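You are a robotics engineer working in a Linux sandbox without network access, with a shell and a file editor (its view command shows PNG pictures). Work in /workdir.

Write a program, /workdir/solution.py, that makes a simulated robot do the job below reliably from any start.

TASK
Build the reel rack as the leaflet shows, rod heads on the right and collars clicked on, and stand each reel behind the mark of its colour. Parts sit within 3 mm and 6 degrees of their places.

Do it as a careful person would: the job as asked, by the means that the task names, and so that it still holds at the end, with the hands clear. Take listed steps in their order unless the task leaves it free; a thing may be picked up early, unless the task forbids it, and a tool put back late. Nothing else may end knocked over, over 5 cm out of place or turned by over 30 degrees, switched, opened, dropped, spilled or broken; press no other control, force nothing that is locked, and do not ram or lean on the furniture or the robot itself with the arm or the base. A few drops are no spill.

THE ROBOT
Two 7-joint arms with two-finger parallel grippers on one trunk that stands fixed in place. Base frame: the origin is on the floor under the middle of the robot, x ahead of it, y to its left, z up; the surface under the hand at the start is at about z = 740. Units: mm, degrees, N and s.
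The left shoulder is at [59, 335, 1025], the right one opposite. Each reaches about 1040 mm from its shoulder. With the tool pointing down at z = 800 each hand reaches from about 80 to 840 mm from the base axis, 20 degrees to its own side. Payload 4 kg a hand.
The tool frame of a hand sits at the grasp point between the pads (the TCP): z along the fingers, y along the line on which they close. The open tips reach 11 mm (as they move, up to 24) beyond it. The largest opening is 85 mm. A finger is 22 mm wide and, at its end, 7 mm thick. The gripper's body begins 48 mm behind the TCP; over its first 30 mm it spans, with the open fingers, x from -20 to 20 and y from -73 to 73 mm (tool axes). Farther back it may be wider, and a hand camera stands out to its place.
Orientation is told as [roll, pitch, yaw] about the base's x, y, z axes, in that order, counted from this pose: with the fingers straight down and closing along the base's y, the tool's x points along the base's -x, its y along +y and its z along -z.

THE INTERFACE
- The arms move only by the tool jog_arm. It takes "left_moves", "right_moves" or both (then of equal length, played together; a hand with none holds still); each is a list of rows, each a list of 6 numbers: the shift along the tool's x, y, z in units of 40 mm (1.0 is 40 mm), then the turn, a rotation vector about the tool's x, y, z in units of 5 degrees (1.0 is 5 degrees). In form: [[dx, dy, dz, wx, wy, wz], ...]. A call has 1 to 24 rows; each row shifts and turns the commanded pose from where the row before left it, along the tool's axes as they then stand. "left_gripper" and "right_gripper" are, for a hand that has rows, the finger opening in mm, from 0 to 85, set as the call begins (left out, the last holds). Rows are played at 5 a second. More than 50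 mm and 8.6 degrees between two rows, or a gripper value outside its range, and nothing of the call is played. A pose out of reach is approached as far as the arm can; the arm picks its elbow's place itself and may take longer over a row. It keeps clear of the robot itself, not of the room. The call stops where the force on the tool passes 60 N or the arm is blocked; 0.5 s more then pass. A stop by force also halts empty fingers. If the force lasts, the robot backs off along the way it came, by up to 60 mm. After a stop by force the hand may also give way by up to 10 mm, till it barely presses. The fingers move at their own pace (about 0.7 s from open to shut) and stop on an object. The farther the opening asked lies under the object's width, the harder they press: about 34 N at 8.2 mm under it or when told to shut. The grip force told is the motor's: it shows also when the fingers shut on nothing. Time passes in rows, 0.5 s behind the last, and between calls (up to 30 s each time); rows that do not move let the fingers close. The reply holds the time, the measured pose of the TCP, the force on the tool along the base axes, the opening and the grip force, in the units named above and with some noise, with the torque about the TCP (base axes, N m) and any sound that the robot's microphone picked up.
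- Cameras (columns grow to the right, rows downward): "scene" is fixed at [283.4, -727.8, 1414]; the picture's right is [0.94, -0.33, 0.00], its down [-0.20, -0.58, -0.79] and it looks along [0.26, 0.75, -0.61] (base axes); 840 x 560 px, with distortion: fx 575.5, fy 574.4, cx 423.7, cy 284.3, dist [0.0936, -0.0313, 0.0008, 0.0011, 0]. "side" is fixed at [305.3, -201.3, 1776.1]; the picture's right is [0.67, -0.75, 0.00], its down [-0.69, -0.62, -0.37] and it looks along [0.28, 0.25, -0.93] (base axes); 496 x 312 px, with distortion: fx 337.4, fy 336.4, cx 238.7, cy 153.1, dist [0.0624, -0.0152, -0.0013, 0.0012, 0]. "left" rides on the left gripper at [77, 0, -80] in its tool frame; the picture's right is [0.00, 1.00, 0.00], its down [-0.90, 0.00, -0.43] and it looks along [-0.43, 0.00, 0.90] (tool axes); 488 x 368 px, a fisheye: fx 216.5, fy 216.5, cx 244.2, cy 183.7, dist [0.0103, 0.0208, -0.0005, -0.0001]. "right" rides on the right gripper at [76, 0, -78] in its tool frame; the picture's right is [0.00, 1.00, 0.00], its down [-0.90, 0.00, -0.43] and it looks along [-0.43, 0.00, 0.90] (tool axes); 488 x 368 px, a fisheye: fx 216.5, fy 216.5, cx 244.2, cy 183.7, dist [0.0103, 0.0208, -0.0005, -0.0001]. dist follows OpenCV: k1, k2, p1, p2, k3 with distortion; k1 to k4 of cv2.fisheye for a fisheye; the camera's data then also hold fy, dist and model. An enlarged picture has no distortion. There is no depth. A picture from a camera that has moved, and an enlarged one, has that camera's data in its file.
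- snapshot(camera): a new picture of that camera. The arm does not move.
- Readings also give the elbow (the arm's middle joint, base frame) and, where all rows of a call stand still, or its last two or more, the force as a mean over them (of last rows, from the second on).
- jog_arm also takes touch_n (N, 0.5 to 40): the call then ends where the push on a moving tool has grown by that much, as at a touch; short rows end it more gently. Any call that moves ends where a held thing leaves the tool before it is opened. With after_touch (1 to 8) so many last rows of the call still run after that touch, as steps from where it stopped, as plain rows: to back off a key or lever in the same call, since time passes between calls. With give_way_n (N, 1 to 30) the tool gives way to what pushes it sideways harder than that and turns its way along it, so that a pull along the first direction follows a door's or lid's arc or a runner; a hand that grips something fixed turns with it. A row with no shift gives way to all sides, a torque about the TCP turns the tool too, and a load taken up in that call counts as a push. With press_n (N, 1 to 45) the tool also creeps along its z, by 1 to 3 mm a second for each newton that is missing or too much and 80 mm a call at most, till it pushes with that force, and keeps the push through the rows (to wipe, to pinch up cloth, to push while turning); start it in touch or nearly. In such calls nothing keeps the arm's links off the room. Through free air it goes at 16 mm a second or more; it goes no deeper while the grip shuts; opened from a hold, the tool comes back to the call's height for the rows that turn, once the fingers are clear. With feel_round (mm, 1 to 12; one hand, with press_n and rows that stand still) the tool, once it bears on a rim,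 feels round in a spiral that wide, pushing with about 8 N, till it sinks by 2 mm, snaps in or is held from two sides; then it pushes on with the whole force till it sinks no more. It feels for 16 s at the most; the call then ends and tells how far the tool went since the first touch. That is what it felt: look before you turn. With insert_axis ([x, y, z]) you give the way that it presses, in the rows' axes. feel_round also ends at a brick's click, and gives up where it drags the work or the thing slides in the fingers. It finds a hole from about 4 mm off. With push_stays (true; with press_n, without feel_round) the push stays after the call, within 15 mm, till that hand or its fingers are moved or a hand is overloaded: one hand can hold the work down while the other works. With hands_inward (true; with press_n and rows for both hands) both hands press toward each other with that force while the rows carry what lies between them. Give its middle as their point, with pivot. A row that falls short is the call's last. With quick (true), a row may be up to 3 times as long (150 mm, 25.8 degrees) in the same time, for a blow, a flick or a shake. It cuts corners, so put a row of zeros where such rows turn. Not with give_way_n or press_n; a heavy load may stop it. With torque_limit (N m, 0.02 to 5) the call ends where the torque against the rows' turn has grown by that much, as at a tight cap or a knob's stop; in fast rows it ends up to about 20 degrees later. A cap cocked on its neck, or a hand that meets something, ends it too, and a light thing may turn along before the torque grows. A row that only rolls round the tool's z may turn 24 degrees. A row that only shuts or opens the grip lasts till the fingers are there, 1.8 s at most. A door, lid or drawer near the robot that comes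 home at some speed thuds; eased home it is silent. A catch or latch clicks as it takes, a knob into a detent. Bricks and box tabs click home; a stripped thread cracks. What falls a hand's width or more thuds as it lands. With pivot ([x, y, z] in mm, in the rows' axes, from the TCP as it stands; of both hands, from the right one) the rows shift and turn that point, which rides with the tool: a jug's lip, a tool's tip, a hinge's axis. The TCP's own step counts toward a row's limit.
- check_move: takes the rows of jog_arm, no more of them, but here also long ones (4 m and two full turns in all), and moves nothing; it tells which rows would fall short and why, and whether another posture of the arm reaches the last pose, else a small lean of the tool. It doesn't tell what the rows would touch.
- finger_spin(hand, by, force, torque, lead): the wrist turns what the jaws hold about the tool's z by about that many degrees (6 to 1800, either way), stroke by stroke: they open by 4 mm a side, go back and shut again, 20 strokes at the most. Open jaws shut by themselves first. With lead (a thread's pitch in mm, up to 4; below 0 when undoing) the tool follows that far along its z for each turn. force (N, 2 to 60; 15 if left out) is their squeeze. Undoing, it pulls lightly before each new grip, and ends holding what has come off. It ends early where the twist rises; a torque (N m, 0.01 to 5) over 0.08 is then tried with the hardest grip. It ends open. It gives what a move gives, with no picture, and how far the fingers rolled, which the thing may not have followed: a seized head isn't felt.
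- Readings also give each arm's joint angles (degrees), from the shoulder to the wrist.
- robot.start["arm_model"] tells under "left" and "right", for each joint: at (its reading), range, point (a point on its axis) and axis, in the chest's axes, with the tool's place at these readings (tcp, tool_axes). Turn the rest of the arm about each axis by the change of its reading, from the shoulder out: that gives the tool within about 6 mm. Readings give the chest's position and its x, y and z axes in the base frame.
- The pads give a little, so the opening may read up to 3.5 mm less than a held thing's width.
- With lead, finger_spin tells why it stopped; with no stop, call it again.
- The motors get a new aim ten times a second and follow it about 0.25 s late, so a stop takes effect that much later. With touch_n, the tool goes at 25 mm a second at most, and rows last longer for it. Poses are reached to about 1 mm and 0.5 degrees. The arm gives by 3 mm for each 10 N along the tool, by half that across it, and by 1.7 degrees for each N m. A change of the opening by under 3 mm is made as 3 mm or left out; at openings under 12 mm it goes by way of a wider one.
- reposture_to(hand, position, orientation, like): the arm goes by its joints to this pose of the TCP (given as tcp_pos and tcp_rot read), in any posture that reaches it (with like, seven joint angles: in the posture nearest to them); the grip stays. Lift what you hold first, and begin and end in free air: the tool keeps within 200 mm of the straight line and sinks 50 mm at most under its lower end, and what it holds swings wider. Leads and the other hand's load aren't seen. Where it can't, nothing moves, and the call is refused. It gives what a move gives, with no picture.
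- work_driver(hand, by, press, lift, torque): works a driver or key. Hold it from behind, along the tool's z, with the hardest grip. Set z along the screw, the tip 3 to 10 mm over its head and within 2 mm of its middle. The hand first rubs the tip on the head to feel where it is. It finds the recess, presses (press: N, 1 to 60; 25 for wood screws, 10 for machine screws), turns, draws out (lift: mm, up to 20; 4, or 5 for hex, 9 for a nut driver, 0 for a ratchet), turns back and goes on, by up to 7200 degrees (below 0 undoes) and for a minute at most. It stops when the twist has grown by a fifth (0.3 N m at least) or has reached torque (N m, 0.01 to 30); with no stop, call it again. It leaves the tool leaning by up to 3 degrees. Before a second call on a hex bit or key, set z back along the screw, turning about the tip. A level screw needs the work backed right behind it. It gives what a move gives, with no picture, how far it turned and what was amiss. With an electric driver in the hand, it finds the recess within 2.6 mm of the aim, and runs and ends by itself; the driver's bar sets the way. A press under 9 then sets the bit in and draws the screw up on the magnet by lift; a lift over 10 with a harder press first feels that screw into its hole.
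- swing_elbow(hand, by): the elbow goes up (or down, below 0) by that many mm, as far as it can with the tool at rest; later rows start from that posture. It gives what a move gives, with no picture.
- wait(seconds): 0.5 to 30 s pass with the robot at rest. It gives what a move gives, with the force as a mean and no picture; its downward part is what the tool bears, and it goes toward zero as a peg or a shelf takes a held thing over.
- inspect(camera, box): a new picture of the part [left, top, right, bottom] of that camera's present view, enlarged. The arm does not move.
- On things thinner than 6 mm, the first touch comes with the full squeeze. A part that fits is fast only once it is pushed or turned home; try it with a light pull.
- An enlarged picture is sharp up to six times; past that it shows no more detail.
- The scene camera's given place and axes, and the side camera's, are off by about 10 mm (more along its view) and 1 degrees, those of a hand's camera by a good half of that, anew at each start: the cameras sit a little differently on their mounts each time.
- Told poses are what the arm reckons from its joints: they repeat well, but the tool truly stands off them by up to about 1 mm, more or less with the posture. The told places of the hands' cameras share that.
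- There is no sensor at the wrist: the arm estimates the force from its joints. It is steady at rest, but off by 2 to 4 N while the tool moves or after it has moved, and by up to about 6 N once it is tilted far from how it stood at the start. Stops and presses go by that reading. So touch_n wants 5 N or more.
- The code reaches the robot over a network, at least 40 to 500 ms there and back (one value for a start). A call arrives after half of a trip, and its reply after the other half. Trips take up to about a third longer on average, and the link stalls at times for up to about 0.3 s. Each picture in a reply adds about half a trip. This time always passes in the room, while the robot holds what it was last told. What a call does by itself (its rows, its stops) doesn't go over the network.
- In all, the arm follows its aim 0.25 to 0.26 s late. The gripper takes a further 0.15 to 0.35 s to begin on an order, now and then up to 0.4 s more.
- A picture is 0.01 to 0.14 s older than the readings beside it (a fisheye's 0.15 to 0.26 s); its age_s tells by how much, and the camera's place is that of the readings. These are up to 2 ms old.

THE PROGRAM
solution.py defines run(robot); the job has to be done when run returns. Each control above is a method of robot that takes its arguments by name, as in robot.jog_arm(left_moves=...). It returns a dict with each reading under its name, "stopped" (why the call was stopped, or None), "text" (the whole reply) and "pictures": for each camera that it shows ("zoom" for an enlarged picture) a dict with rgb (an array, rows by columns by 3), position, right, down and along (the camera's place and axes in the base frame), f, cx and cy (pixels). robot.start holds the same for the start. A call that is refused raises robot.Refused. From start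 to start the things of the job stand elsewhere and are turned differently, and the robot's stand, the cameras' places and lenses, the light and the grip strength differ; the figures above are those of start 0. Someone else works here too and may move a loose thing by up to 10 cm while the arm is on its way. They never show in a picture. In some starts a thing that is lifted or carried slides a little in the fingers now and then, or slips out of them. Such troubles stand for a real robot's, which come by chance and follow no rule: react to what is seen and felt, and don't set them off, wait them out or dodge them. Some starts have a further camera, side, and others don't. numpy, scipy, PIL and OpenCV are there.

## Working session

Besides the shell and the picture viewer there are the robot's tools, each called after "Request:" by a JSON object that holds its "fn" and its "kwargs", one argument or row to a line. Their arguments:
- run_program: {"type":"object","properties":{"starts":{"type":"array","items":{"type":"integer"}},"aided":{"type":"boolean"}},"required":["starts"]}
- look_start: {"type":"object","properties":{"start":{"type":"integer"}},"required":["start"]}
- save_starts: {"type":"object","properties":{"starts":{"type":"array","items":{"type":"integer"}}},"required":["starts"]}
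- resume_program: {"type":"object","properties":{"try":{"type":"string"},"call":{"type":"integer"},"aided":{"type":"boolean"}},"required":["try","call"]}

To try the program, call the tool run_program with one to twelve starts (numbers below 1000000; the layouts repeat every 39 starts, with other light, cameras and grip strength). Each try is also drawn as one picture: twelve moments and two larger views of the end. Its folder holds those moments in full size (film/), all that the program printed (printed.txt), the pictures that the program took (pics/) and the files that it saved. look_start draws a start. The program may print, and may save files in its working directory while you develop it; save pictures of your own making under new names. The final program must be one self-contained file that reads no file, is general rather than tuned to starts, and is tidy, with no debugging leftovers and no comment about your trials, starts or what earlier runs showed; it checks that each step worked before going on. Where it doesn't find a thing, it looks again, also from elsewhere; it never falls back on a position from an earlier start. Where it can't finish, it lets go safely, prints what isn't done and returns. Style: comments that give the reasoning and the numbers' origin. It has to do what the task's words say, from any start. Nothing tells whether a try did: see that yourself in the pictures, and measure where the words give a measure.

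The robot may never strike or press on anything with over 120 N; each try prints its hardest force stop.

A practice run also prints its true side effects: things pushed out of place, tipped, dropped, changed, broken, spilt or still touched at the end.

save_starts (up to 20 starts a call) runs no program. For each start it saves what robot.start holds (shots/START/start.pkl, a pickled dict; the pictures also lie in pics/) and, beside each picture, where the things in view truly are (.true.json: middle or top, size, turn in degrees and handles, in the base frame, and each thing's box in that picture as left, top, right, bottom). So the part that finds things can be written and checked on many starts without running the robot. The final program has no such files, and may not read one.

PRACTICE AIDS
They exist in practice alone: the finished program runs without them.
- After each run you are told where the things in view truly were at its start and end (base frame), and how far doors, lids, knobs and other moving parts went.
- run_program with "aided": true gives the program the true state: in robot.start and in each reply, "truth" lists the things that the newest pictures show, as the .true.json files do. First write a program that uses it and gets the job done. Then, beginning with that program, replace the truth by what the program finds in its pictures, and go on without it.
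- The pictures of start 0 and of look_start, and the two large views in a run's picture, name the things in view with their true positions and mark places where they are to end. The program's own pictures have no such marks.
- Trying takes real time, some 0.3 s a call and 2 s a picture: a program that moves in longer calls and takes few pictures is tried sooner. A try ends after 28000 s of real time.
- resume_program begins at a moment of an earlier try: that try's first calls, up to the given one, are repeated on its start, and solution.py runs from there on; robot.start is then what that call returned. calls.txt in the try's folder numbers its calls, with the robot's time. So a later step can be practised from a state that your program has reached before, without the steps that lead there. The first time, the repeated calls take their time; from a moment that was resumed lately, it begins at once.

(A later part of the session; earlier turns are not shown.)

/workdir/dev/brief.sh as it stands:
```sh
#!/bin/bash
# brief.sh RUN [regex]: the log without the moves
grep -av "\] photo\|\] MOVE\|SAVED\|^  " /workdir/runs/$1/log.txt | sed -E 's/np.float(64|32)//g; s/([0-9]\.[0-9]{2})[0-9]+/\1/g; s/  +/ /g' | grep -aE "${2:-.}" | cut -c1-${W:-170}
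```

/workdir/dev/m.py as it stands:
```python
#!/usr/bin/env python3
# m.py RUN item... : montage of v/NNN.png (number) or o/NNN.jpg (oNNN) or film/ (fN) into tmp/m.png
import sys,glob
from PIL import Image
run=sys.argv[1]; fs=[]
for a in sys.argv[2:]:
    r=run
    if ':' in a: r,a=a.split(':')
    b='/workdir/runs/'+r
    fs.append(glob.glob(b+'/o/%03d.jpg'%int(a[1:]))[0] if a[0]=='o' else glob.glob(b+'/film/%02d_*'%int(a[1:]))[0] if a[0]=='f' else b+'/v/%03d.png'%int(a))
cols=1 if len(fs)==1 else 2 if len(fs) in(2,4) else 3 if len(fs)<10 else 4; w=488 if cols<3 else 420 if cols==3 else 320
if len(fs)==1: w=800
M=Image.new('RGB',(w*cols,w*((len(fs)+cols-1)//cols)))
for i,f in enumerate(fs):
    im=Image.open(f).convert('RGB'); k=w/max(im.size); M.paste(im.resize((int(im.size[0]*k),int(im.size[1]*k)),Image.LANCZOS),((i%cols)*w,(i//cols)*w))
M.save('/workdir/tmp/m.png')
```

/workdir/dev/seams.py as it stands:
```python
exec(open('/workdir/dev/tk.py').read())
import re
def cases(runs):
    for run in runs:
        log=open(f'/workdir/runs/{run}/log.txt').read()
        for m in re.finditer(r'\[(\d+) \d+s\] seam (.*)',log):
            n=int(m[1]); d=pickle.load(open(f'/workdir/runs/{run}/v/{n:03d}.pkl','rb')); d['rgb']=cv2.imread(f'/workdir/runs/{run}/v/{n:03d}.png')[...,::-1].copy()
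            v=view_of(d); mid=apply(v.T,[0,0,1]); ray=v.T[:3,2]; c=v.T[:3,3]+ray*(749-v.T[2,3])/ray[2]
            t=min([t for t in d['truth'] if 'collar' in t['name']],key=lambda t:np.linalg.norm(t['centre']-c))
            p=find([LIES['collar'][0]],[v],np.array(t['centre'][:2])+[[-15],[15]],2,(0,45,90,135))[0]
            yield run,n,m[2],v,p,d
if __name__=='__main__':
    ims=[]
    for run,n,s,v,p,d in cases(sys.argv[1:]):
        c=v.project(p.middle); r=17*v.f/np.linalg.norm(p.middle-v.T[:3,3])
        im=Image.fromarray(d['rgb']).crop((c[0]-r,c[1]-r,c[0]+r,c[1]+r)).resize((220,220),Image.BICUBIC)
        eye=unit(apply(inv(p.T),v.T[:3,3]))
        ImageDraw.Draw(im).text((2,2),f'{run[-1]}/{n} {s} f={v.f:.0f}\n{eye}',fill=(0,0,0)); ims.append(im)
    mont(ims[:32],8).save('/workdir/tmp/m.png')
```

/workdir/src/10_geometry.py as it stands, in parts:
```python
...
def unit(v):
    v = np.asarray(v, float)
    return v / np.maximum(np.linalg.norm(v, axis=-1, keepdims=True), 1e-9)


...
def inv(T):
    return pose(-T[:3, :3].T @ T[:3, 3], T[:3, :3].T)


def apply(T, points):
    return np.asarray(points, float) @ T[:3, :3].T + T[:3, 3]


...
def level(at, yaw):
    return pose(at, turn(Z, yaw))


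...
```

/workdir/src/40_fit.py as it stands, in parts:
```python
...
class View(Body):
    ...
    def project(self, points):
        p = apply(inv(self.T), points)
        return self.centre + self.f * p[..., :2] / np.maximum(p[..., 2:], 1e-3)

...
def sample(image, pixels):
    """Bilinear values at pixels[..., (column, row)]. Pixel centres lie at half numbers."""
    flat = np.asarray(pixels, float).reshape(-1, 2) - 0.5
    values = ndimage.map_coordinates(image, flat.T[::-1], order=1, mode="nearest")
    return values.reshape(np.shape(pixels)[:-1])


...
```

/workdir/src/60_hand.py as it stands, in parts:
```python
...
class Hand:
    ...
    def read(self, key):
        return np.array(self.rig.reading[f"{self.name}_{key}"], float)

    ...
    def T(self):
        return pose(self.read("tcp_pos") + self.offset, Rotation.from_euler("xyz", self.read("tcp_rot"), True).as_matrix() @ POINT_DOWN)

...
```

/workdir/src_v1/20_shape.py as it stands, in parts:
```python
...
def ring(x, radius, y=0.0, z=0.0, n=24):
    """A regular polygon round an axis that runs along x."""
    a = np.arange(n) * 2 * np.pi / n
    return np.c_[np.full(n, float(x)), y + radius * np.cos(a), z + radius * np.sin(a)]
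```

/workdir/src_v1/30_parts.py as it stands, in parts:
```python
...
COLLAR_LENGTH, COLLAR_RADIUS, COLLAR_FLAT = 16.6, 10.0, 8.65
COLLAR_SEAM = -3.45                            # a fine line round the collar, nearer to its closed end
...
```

View /workdir/tmp/m.png

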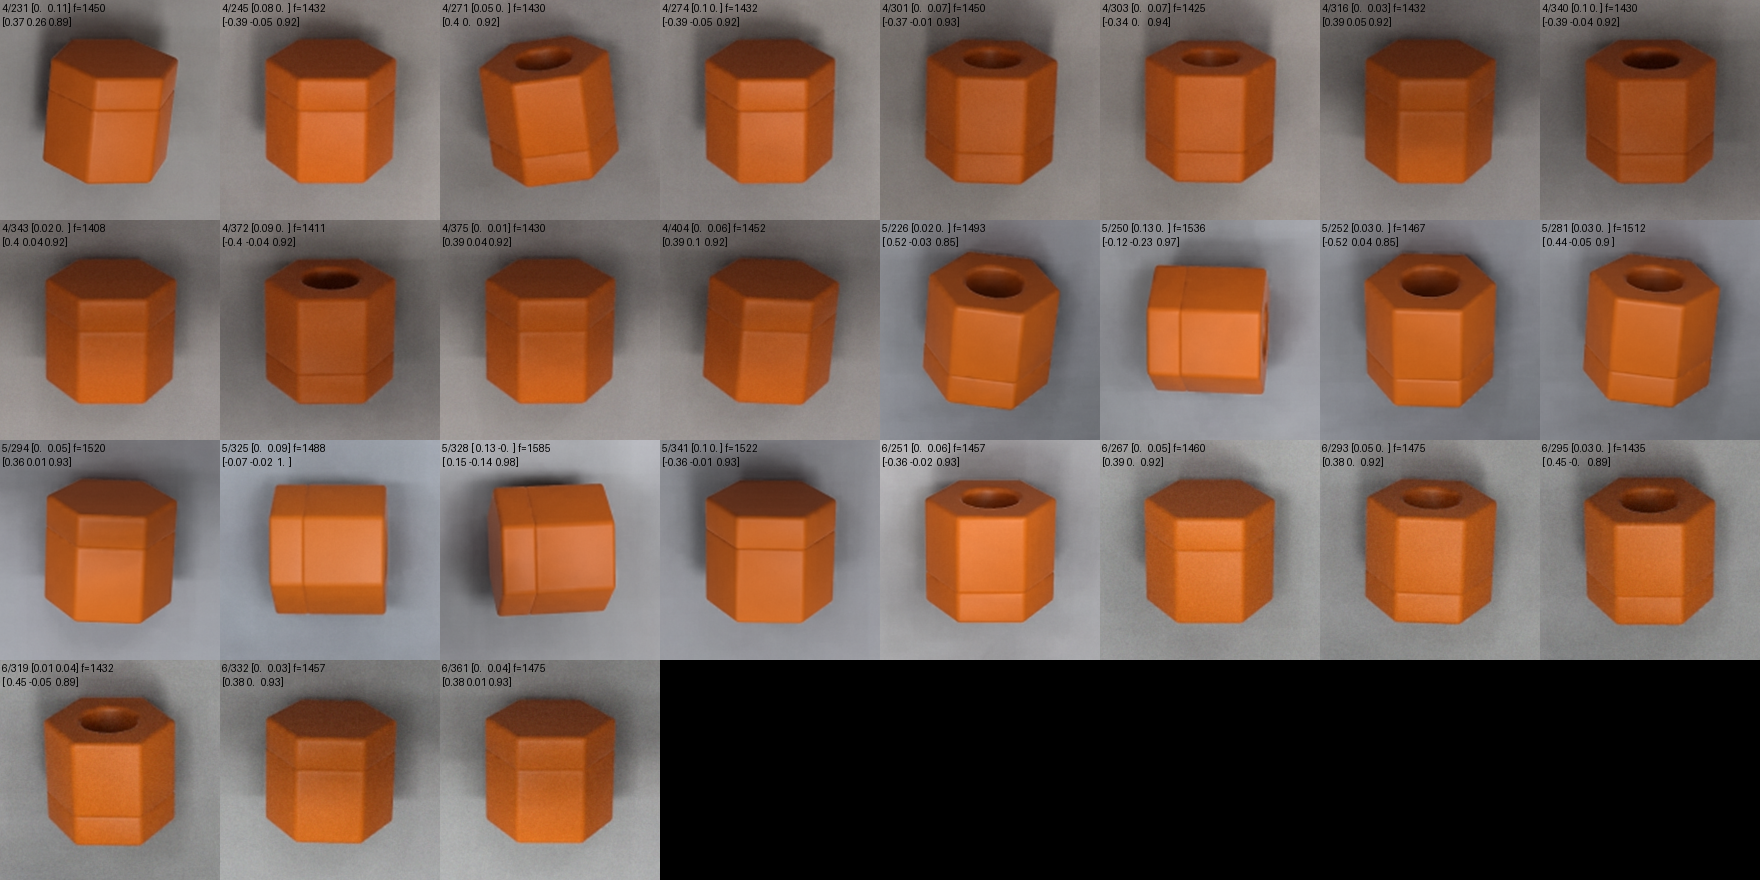

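```bash
cd /workdir; cat > dev/seams2.py <<'E'
exec(open('/workdir/dev/seams.py').read().split("if __name__")[0])
def faces(view,T):
    corners, eye = ring(0, COLLAR_RADIUS, n=6), apply(inv(T), view.T[:3, 3]); out=[]
    for a,b in zip(corners,np.roll(corners,-1,0)):
        if unit(a+b)@unit(eye*[0,1,1])>0.4:
            lines=np.linspace(a,b,20)[4:-4]+np.outer(COLLAR_SEAM+np.arange(-1.5,1.51,0.1),X)[:,None]
            l=sample(view.tone('light'),view.project(apply(T,lines))).mean(1)
            out.append(((l[:-10]+l[10:])/2-l[5:-5]).max()/l.mean())
    return np.array(out)
def bore(view,T):
    eye = unit(apply(inv(T), view.T[:3, 3])); s=np.sign(eye[0])
    a,b=(np.median(sample(view.tone('light'),view.project(apply(T,ring(s*COLLAR_LENGTH/2,r))))) for r in(2.2,6.8))
    return eye[0],1-a/b
for run,n,s,v,p,d in cases(sys.argv[1:]):
    A,B=p.T,p.T@level((0,0,0),180)
    fa,fb=faces(v,A),faces(v,B)
    if fa.mean()<fb.mean(): fa,fb,A=fb,fa,B
    print(run[-1],n,'%.3f %.3f'%(fa.mean(),fb.mean()),(fa*100).round(1),(fb*100).round(1),'eye %.2f bore %.2f'%bore(v,A))
E
python3 dev/seams2.py 014_start2 014_start3 014_start4 014_start5 014_start6
```

```text
2 231 0.032 0.004 [5.2 1.1] [0.4 0.4] eye 0.57 bore 0.49
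2 233 0.050 0.004 [6.5 8.  0.5] [0.5 0.3 0.3] eye 0.47 bore 0.47
2 257 0.092 0.006 [ 3.9 14.5] [0.4 0.8] eye 0.13 bore 0.17
2 261 0.088 0.011 [ 0.9 16.5  8.8] [1.3 0.7 1.3] eye -0.02 bore -0.05
2 264 0.057 0.010 [10.   1.4] [1.4 0.6] eye 0.47 bore 0.39
2 266 0.063 0.004 [5.1 9.7 4. ] [0.2 0.8 0.4] eye 0.55 bore 0.52
2 269 0.083 0.008 [ 1.8 14.7] [0.3 1.3] eye 0.10 bore 0.10
2 282 0.104 0.005 [ 8.3 15.3  7.8] [0.4 0.6 0.5] eye -0.39 bore 0.04
2 310 0.050 0.002 [8.8 1.2] [0.3 0.2] eye 0.47 bore 0.40
2 334 0.104 0.005 [ 4.4 16.3] [0.5 0.5] eye 0.14 bore 0.17
2 336 0.054 0.006 [9.  1.8] [0.9 0.4] eye 0.47 bore 0.41
2 365 0.085 0.003 [ 2.6 14.4] [0.2 0.5] eye 0.14 bore 0.21
2 367 0.052 0.003 [9.4 0.9] [0.3 0.2] eye 0.46 bore 0.39
2 396 0.066 0.006 [ 6.1 12.8  0.9] [0.9 0.3 0.8] eye 0.39 bore 0.34
2 398 0.058 0.005 [6.7 9.8 0.8] [0.8 0.4 0.4] eye 0.47 bore 0.44
2 427 0.064 0.007 [ 5.9 11.2  2.1] [0.6 0.4 1. ] eye 0.39 bore 0.34
2 429 0.054 0.005 [5.6 8.9 1.8] [0.4 0.3 0.7] eye 0.47 bore 0.42
2 458 0.097 0.005 [ 4.6 14.8] [0.3 0.8] eye 0.13 bore 0.21
2 460 0.048 0.005 [8.4 1.2] [0.7 0.3] eye 0.47 bore 0.40
2 491 0.093 0.008 [ 1.4 18.5  8.1] [0.7 0.3 1.2] eye -0.13 bore -0.01
2 494 0.044 0.005 [7.8 1. ] [0.5 0.5] eye 0.47 bore 0.43
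3 300 0.065 0.004 [ 1.3 14.1  4.3] [0.5 0.3 0.3] eye 0.21 bore 0.11
3 303 0.113 0.003 [10.5 13.1 10.3] [0.5 0.2 0.2] eye -0.45 bore 0.03
3 330 0.052 0.003 [ 1.6 13.   1. ] [0.2 0.4 0.3] eye 0.51 bore 0.44
3 357 0.062 0.002 [ 1.7 13.   3.9] [ 0.2  0.3 -0. ] eye 0.44 bore 0.37
3 359 0.060 0.002 [ 2.3 11.7  4.2] [0.3 0.2 0.2] eye 0.51 bore 0.44
3 388 0.054 0.002 [ 1.8 11.7  2.7] [0.2 0.1 0.2] eye 0.45 bore 0.37
3 417 0.054 0.003 [ 1.  12.7  2.6] [0.2 0.2 0.5] eye 0.45 bore 0.39
3 419 0.051 0.001 [ 1.6 10.6  3.1] [0.1 0.1 0.1] eye 0.52 bore 0.44
4 231 0.107 0.003 [13.6  7.9] [0.4 0.3] eye -0.37 bore 0.01
4 245 0.085 0.005 [ 6.8 12.7  6. ] [0.3 0.6 0.5] eye -0.39 bore 0.02
4 271 0.062 0.006 [ 5.2 10.2  3.1] [0.5 0.5 0.8] eye 0.40 bore 0.36
4 274 0.104 0.004 [ 8.2 14.9  8.2] [0.3 0.5 0.4] eye -0.39 bore 0.02
4 301 0.073 0.007 [ 4.9 12.9  4.3] [1.3 0.2 0.7] eye 0.37 bore 0.33
4 303 0.070 0.005 [ 4.  13.3  3.6] [0.5 0.3 0.7] eye 0.34 bore 0.29
4 316 0.065 0.006 [ 4.8 10.7  4. ] [0.6 0.5 0.5] eye -0.39 bore 0.01
4 340 0.098 0.006 [ 8.  13.1  8.1] [0.7 0.4 0.6] eye 0.39 bore 0.66
4 343 0.055 0.004 [4.  9.8 2.7] [0.5 0.5 0.3] eye -0.40 bore 0.00
4 372 0.090 0.007 [ 7.7 12.1  7.3] [0.9 0.4 0.8] eye 0.40 bore 0.68
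4 375 0.054 0.002 [4.  8.1 4. ] [0.3 0.2 0.3] eye -0.39 bore 0.03
4 404 0.060 0.004 [ 5.6 10.1  2.2] [0.5 0.1 0.5] eye -0.39 bore 0.01
5 226 0.050 0.002 [ 4.2 10.1  0.8] [0.2 0.3 0.1] eye 0.52 bore 0.41
5 250 0.109 0.002 [ 4.8 17.1] [0.2 0.3] eye 0.12 bore 0.10
5 252 0.057 0.002 [ 4.7 11.6  0.8] [0.2 0.3 0.2] eye 0.52 bore 0.42
5 281 0.059 0.002 [ 4.2 11.7  1.8] [0.2 0.2 0.2] eye 0.44 bore 0.37
5 294 0.054 0.003 [ 2.7 11.6  1.9] [0.3 0.2 0.3] eye -0.36 bore 0.01
5 325 0.078 0.005 [ 2.5 17.3  3.7] [0.5 0.2 0.6] eye 0.07 bore 0.00
5 328 0.123 0.002 [ 5.  19.6] [0.1 0.3] eye -0.15 bore 0.01
5 341 0.114 0.002 [ 9.7 13.9 10.8] [0.2 0.1 0.2] eye -0.36 bore 0.04
6 251 0.073 0.003 [ 4.2 14.   3.8] [0.6 0.2 0.2] eye 0.36 bore 0.35
6 267 0.065 0.007 [ 2.9 12.3  4.4] [0.9 0.4 0.7] eye -0.39 bore -0.00
6 293 0.065 0.009 [ 4.1 13.3  2.2] [1.1 0.6 1. ] eye 0.38 bore 0.26
6 295 0.047 0.007 [3.1 9.4 1.5] [0.5 0.6 0.9] eye 0.45 bore 0.33
6 319 0.064 0.005 [ 3.3 12.4  3.4] [0.5 0.4 0.7] eye 0.45 bore 0.31
6 332 0.067 0.005 [ 4.5 11.6  4. ] [0.3 0.1 1. ] eye -0.38 bore 0.02
6 361 0.063 0.008 [5.1 9.8 4. ] [0.9 0.3 1.1] eye -0.38 bore 0.01
```

```bash
cd /workdir; dev/m.py 014_start0 o185 o188 o191 194 o198 o200; W=260 dev/brief.sh 014_start3 | head -12;  W=400 dev/brief.sh 014_start3 "SETB|survey|study|=====.*coll" | tail -n +4
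```

```text
[0 0s] ===== finding the parts cpu 1
[10 18s] SETBACK finding the parts the base has moved
[11 20s] ===== finding the parts cpu 4
[38 71s] SETBACK finding the parts the pictures of the base don't agree
[39 75s] ===== finding the parts cpu 13
[67 132s] offset left [-0.7 0.25 0. ] [1. 1. 1. 1. 1. 1.]
[67 132s] offset right [ 0.69 -0.32 0.01] [1. 1. 1. 1. 1. 1.]
[67 132s] survey [('green', 0, 702.0, 186.0, 795.0, 0.67), ('red', 0, 696.0, 237.0, 793.0, 0.65), ('blue', 0, 687.0, 338.0, 793.0, 0.76), ('yellow', 0, 691.0, 289.0, 793.0, 0.63), ('rod', 0, 677.0, -291.0, 758.0, 0.74), ('rod', 0, 628.0, -292.0, 758.0, 0.69), 
[67 132s] ===== placing the base cpu 69
[70 173s] find_again base merit 1.00 [461.05 -25.42 764.5 ] yaw 147.5 true ([461.0, -25.0, 763.0], 147.0, 0)
[70 173s] grasp right [ 0. 0. -0.] width 60.2
[73 176s] second look base 1.00
[272 561s] ===== back collar cpu 78
[276 570s] SETBACK back collar the collar is no longer where it was
[287 588s] survey [('green', 0, 700.0, 187.0, 794.0, 0.89), ('red', 0, 695.0, 237.0, 794.0, 0.8), ('blue', 0, 685.0, 340.0, 793.0, 0.88), ('yellow', 0, 690.0, 287.0, 793.0, 0.78), ('guide', 0, 637.0, -27.0, 750.0, 0.78), ('collar', 0, 679.0, -48.0, 749.0, 1.0), ('collar', 1, 576.0, 438.0, 748.0, 0.96), ('collar', 1, 573.0, 549.0, 748.0, 0.95), ('collar', 1, 578.0, 494.0, 748.0, 0.94), ('collar', 1
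[298 629s] study collar [575.53 437.86 748.33] [(0, array([580., 492., 749.]), 0.67), (1, array([579., 438., 750.]), 0.64)] true ([701.0, 124.0, 749.0], 81.0, 90)
[298 629s] ===== back collar cpu 93
[328 683s] ===== front collar cpu 95
[333 693s] SETBACK front collar the collar has moved
[344 714s] survey [('green', 0, 700.0, 187.0, 794.0, 0.76), ('red', 0, 695.0, 237.0, 794.0, 0.76), ('blue', 0, 685.0, 339.0, 793.0, 0.89), ('yellow', 0, 690.0, 287.0, 793.0, 0.77), ('guide', 0, 637.0, -26.0, 750.0, 0.78), ('collar', 1, 575.0, 438.0, 748.0, 0.92), ('collar', 1, 573.0, 549.0, 748.0, 0.92), ('collar', 0, 578.0, 493.0, 749.0, 0.91), ('collar', 1, 577.0, 603.0, 748.0, 0.86), ('collar',
[355 755s] study collar [643.87 117.55 748.64] [(0, array([646., 117., 752.]), 0.64), (1, array([644., 128., 773.]), 0.44)] true ([645.0, 116.0, 749.0], 62.0, 90)
[355 755s] ===== front collar cpu 111
[359 762s] SETBACK front collar what looked like a collar has no seam
[375 787s] survey [('green', 0, 701.0, 187.0, 794.0, 0.82), ('red', 0, 696.0, 237.0, 794.0, 0.76), ('blue', 0, 686.0, 339.0, 793.0, 0.86), ('yellow', 0, 691.0, 287.0, 794.0, 0.7), ('guide', 0, 637.0, -25.0, 750.0, 0.63), ('collar', 1, 575.0, 603.0, 748.0, 0.98), ('collar', 1, 572.0, 549.0, 748.0, 0.97), ('collar', 1, 575.0, 438.0, 748.0, 0.94), ('collar', 1, 577.0, 494.0, 748.0, 0.91), ('collar', 
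[386 843s] study collar [645.8 117.27 749.07] [(0, array([646., 117., 751.]), 0.64), (1, array([644., 128., 773.]), 0.41)] true ([645.0, 116.0, 749.0], 62.0, 90)
[386 843s] ===== front collar cpu 145
[388 848s] SETBACK front collar what looked like a collar has no seam
[404 873s] survey [('green', 0, 701.0, 187.0, 794.0, 0.83), ('red', 0, 696.0, 237.0, 794.0, 0.8), ('blue', 0, 686.0, 340.0, 793.0, 0.87), ('yellow', 0, 690.0, 288.0, 794.0, 0.75), ('guide', 0, 638.0, -25.0, 749.0, 0.65), ('collar', 1, 575.0, 438.0, 748.0, 0.98), ('collar', 1, 572.0, 549.0, 748.0, 0.97), ('collar', 0, 577.0, 494.0, 749.0, 0.96), ('collar', 1, 575.0, 605.0, 748.0, 0.95), ('collar', 
[415 929s] study collar [645.51 117.14 749.1 ] [(0, array([646., 117., 751.]), 0.66), (1, array([644., 128., 775.]), 0.44)] true ([645.0, 116.0, 749.0], 62.0, 90)
[415 929s] ===== front collar cpu 183
[419 937s] SETBACK front collar what looked like a collar has no seam
[435 961s] survey [('green', 0, 700.0, 187.0, 794.0, 0.75), ('red', 0, 696.0, 237.0, 794.0, 0.73), ('blue', 0, 686.0, 340.0, 793.0, 0.86), ('yellow', 0, 691.0, 288.0, 794.0, 0.71), ('guide', 0, 637.0, -24.0, 750.0, 0.67), ('collar', 1, 576.0, 604.0, 748.0, 0.96), ('collar', 1, 572.0, 549.0, 748.0, 0.95), ('collar', 1, 575.0, 438.0, 748.0, 0.94), ('collar', 1, 577.0, 493.0, 748.0, 0.93), ('collar',Traceback (most recent call last):
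  File "/workdir/dev/m.py", line 10, in <module>
    fs.append(glob.glob(b+'/o/%03d.jpg'%int(a[1:]))[0] if a[0]=='o' else glob.glob(b+'/film/%02d_*'%int(a[1:]))[0] if a[0]=='f' else b+'/v/%03d.png'%int(a))
              ~~~~~~~~~~~~~~~~~~~~~~~~~~~~~~~~~~~~~^^^
IndexError: list index out of range
```

View /workdir/tmp/m.png

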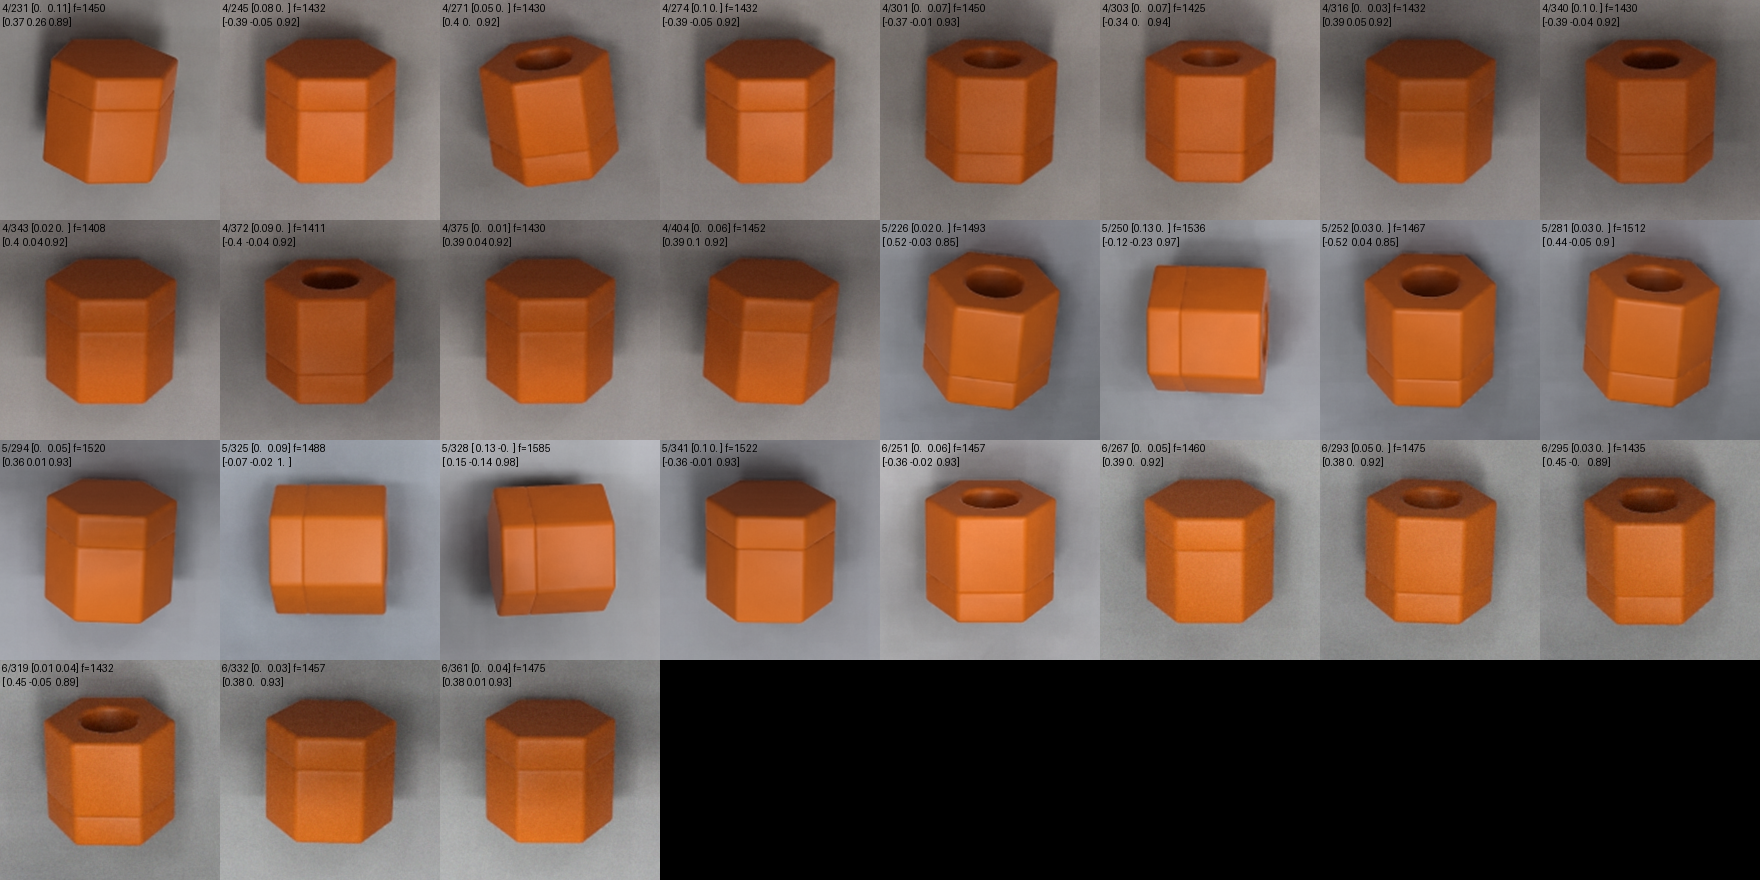

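```bash
cd /workdir; ls runs/014_start0/o | tr '\n' ' '; echo; grep -a "^\[\(18[3-9]\|19[0-9]\|200\) " runs/014_start0/log.txt | cut -c1-230; echo; grep -a "^\[\([0-9]\|10\|2[0-9]\|3[0-8]\) " runs/014_start3/log.txt | cut -c1-200
```

```text
022.jpg 039.jpg 058.jpg 070.jpg 072.jpg 082.jpg 084.jpg 095.jpg 096.jpg 098.jpg 108.jpg 110.jpg 121.jpg 122.jpg 124.jpg 135.jpg 137.jpg 142.jpg 144.jpg 155.jpg 156.jpg 158.jpg 179.jpg 182.jpg 184.jpg 188.jpg 191.jpg 198.jpg 200.jpg 205.jpg 207.jpg 240.jpg 243.jpg 246.jpg 249.jpg 251.jpg 261.jpg 263.jpg 274.jpg 275.jpg 277.jpg 286.jpg 288.jpg 299.jpg 300.jpg 302.jpg 310.jpg 313.jpg 
[183 403s] MOVE watch/travel moves=4 gripper=85.0 r [431.6, -185.8, 936.0] [-0.1, 0.0, 75.1] F[-1.2, -0.7, -1.3] g85.2/0 q[57, 24, 50, 106, -21, 60, -104] 
[184 403s] photo right watch/look/_photo2 f=495
[185 407s] MOVE make_room/park moves=12 l [399.8, 430.3, 1019.3] [0.0, 0.4, 75.5] F[-1.9, -0.9, 1.0] g85.2/0 q[-16, 8, 1, 102, 0, 69, 122] 
[186 412s] MOVE watch/travel moves=24 gripper=85.0 r [390.7, -129.9, 931.7] [0.4, 0.2, -104.8] F[-0.1, -0.8, -0.6] g85.2/0 q[36, 18, 6, 108, -2, 54, 46] 
[187 414s] MOVE watch/travel moves=7 gripper=85.0 r [379.9, -116.3, 930.4] [0.7, 0.1, -59.6] F[-0.4, -1.6, -0.6] g85.2/0 q[31, 18, -3, 108, 1, 53, 86] 
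[188 414s] photo right watch/look/_photo2 f=431
[188 414s] study divider [ 444.53 -136.93  819.51] [(0, array([ 490., -137.,  787.]), 0.99)] true ([489.0, -138.0, 787.0], -90.0, 20)
[188 414s] ===== divider 4 cpu 130
[189 427s] MOVE make_room/park moves=8 r [399.4, -430.9, 1020.9] [0.1, 0.4, -109.6] F[-0.6, 1.6, -0.4] g85.2/0 q[-1, 8, 19, 103, -3, 69, 91] 
[190 431s] MOVE pick/travel moves=15 gripper=85.0 l [496.1, -136.5, 924.7] [-0.1, -0.2, 180.0] F[-0.8, 0.7, 1.1] g85.2/0 q[59, 54, 35, 49, -28, 84, -33] 
[191 431s] photo left pick/look/_photo2 f=706
[191 431s] find_again divider merit 0.95 [ 475.95 -137.02  787.34] yaw 90.2 true ([489.0, -138.0, 787.0], -90.0, 20)
[191 431s] grasp left [-0.01 -0.    0.  ] width 12
[192 433s] MOVE pick/set_grip moves=1 gripper=19.0 l [496.3, -136.2, 924.9] [0.0, -0.2, 179.9] F[-0.8, 0.7, 0.9] g19.2/0 q[59, 54, 35, 49, -28, 84, -33] 
[193 434s] MOVE pick/travel moves=3 gripper=19.0 l [469.4, -136.9, 863.8] [0.1, 0.1, -179.5] F[0.0, 0.1, -0.4] g19.2/0 q[64, 54, 36, 61, -30, 73, -32] 
[194 434s] photo left pick/look/_photo2 f=661
[194 434s] second look divider 0.96
[195 438s] MOVE fetch/pick touch_n=9.0 moves=10 l [469.7, -137.4, 819.7] [0.1, 0.0, -179.5] F[0.3, -0.8, 1.5] g19.2/0 q[64, 57, 34, 64, -31, 68, -31] 
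[196 439s] MOVE pick/set_grip moves=1 gripper=0.0 l [469.7, -137.5, 819.8] [0.1, 0.0, 180.0] F[0.4, -1.0, 1.5] g12.0/34 q[64, 57, 34, 64, -31, 68, -30] 
[196 439s] carry divider via [ 447.63 -136.81] length 44 fall [50. 58.]
[197 442s] MOVE approach/carry moves=11 l [426.2, -136.3, 852.5] [0.1, -20.3, -179.6] F[-0.3, -1.3, 2.4] g12.0/34 q[54, 61, 27, 48, -35, 92, -32] 
[198 442s] photo left measure/look/_photo2 f=357
[199 448s] MOVE watch/travel moves=22 gripper=85.0 r [412.6, -270.2, 970.4] [0.2, -4.4, 90.1] F[-0.7, -0.6, -0.7] g85.2/0 q[31, 12, 30, 110, -12, 61, -85] 
[200 448s] photo right watch/look/_photo2 f=932
[200 448s] measure divider 4 [0.99 0.88] [0.67 0.29] slide [ 5.64 -0.18  1.11  0.29 -2.53  0.07] rack [ 0.25 -0.1   0.18 -0.02  0.03 -0.14]

[0 0s] ===== finding the parts cpu 1
[1 3s] MOVE wide_views/park moves=10 r [400.3, -429.4, 1019.6] [0.1, -0.2, -75.7] F[1.8, -0.6, 0.8] g85.2/0 q[-28, 9, -14, 102, 2, 69, 118] 
[2 8s] MOVE wide_views/move_both moves=13 gripper=85.0 moves=13 gripper=85.0 l [539.8, 130.4, 1039.7] [-0.2, 0.0, 89.9] F[-0.6, 0.0, 0.1] g85.2/0 q[19, 30, -7, 68, 4, 82, 65] r [540.4, -369.9, 1039.4]
[3 8s] photo left calibrate/wide_views/_photo2 f=237
[4 8s] photo right calibrate/wide_views/_photo2 f=236
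[5 11s] MOVE wide_views/move_both moves=7 gripper=85.0 moves=7 gripper=85.0 l [539.8, 370.2, 1039.6] [0.2, 0.1, 90.0] F[-0.8, -0.7, -0.1] g85.2/0 q[-8, 24, -4, 76, 2, 79, 93] r [539.3, -130.3, 1039.4]
[6 11s] photo left calibrate/wide_views/_photo2 f=237
[7 11s] photo right calibrate/wide_views/_photo2 f=236
[8 16s] MOVE calibrate/park moves=4 l [399.4, 430.1, 1019.6] [0.1, 0.0, 101.5] F[-0.9, -0.2, 0.2] g85.2/0 q[-17, 8, 0, 103, 0, 69, 95] 
[9 18s] MOVE build/calibrate moves=6 r [487.7, -67.2, 915.5] [-0.3, 0.2, -52.8] F[-0.1, 0.2, 0.5] g85.2/0 q[16, 36, -26, 85, 16, 63, 82] 
[10 18s] photo right build/calibrate/_photo2 f=373
[10 18s] SETBACK finding the parts the base has moved
[20 32s] photo left calibrate/wide_views/_photo2 f=236
[21 32s] photo right calibrate/wide_views/_photo2 f=236
[22 36s] MOVE wide_views/move_both moves=7 gripper=85.0 moves=7 gripper=85.0 l [660.3, 220.7, 1039.9] [-0.1, 0.1, 90.2] F[-1.2, 0.3, -1.3] g85.2/0 q[6, 45, -11, 40, 8, 95, 76] r [660.6, -219.7, 1040.1
[23 36s] photo left calibrate/wide_views/_photo2 f=237
[24 36s] photo right calibrate/wide_views/_photo2 f=237
[25 45s] MOVE calibrate/park moves=8 l [401.2, 429.6, 1019.1] [0.1, 0.1, 116.2] F[-0.4, -0.8, 1.2] g85.2/0 q[-18, 9, -2, 102, 0, 69, 80] 
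[26 48s] MOVE build/calibrate moves=7 r [489.1, -62.1, 915.8] [0.2, 0.0, -52.3] F[-0.2, -1.0, 0.3] g85.2/0 q[18, 35, -23, 85, 14, 62, 84] 
[27 48s] photo right build/calibrate/_photo2 f=393
[28 52s] MOVE build/calibrate moves=13 r [426.5, -54.4, 915.8] [-0.1, 0.2, -142.5] F[0.9, -1.2, 1.1] g85.2/0 q[36, 28, -1, 96, 1, 57, 0] 
[29 52s] photo right build/calibrate/_photo2 f=415
[30 56s] MOVE build/calibrate moves=13 r [434.8, 9.2, 915.5] [0.0, 0.0, 127.7] F[0.6, -0.2, 0.7] g85.2/0 q[56, 34, 22, 86, -14, 62, -83] 
[31 56s] photo right build/calibrate/_photo2 f=382
[32 59s] MOVE calibrate/park moves=11 r [399.5, -430.8, 1019.7] [-0.1, -0.2, 69.2] F[1.6, 1.4, 0.1] g85.2/0 q[26, 10, 51, 104, -9, 70, -83] 
[33 63s] MOVE build/calibrate moves=11 l [493.2, 6.7, 914.8] [-0.2, -0.1, 48.1] F[-1.4, -0.5, 0.5] g85.2/0 q[23, 40, -24, 77, 17, 66, 83] 
[34 63s] photo left build/calibrate/_photo2 f=407
[35 67s] MOVE build/calibrate moves=13 l [430.2, 3.9, 915.3] [0.2, 0.1, 138.2] F[-1.6, -0.1, 0.3] g85.2/0 q[40, 32, -2, 88, 1, 60, 0] 
[36 67s] photo left build/calibrate/_photo2 f=403
[37 71s] MOVE build/calibrate moves=13 l [432.7, -59.9, 914.9] [-0.2, 0.2, -132.1] F[-1.0, -0.6, 0.1] g85.2/0 q[58, 38, 20, 78, -13, 66, -84] 
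[38 71s] photo left build/calibrate/_photo2 f=434
[38 71s] SETBACK finding the parts the pictures of the base don't agree
```

```bash
cd /workdir; dev/m.py 014_start0 o184 o188 o191 o198 o200 014_start3:10 014_start3:27 014_start3:29 014_start3:34
```

```text
(no output)
```

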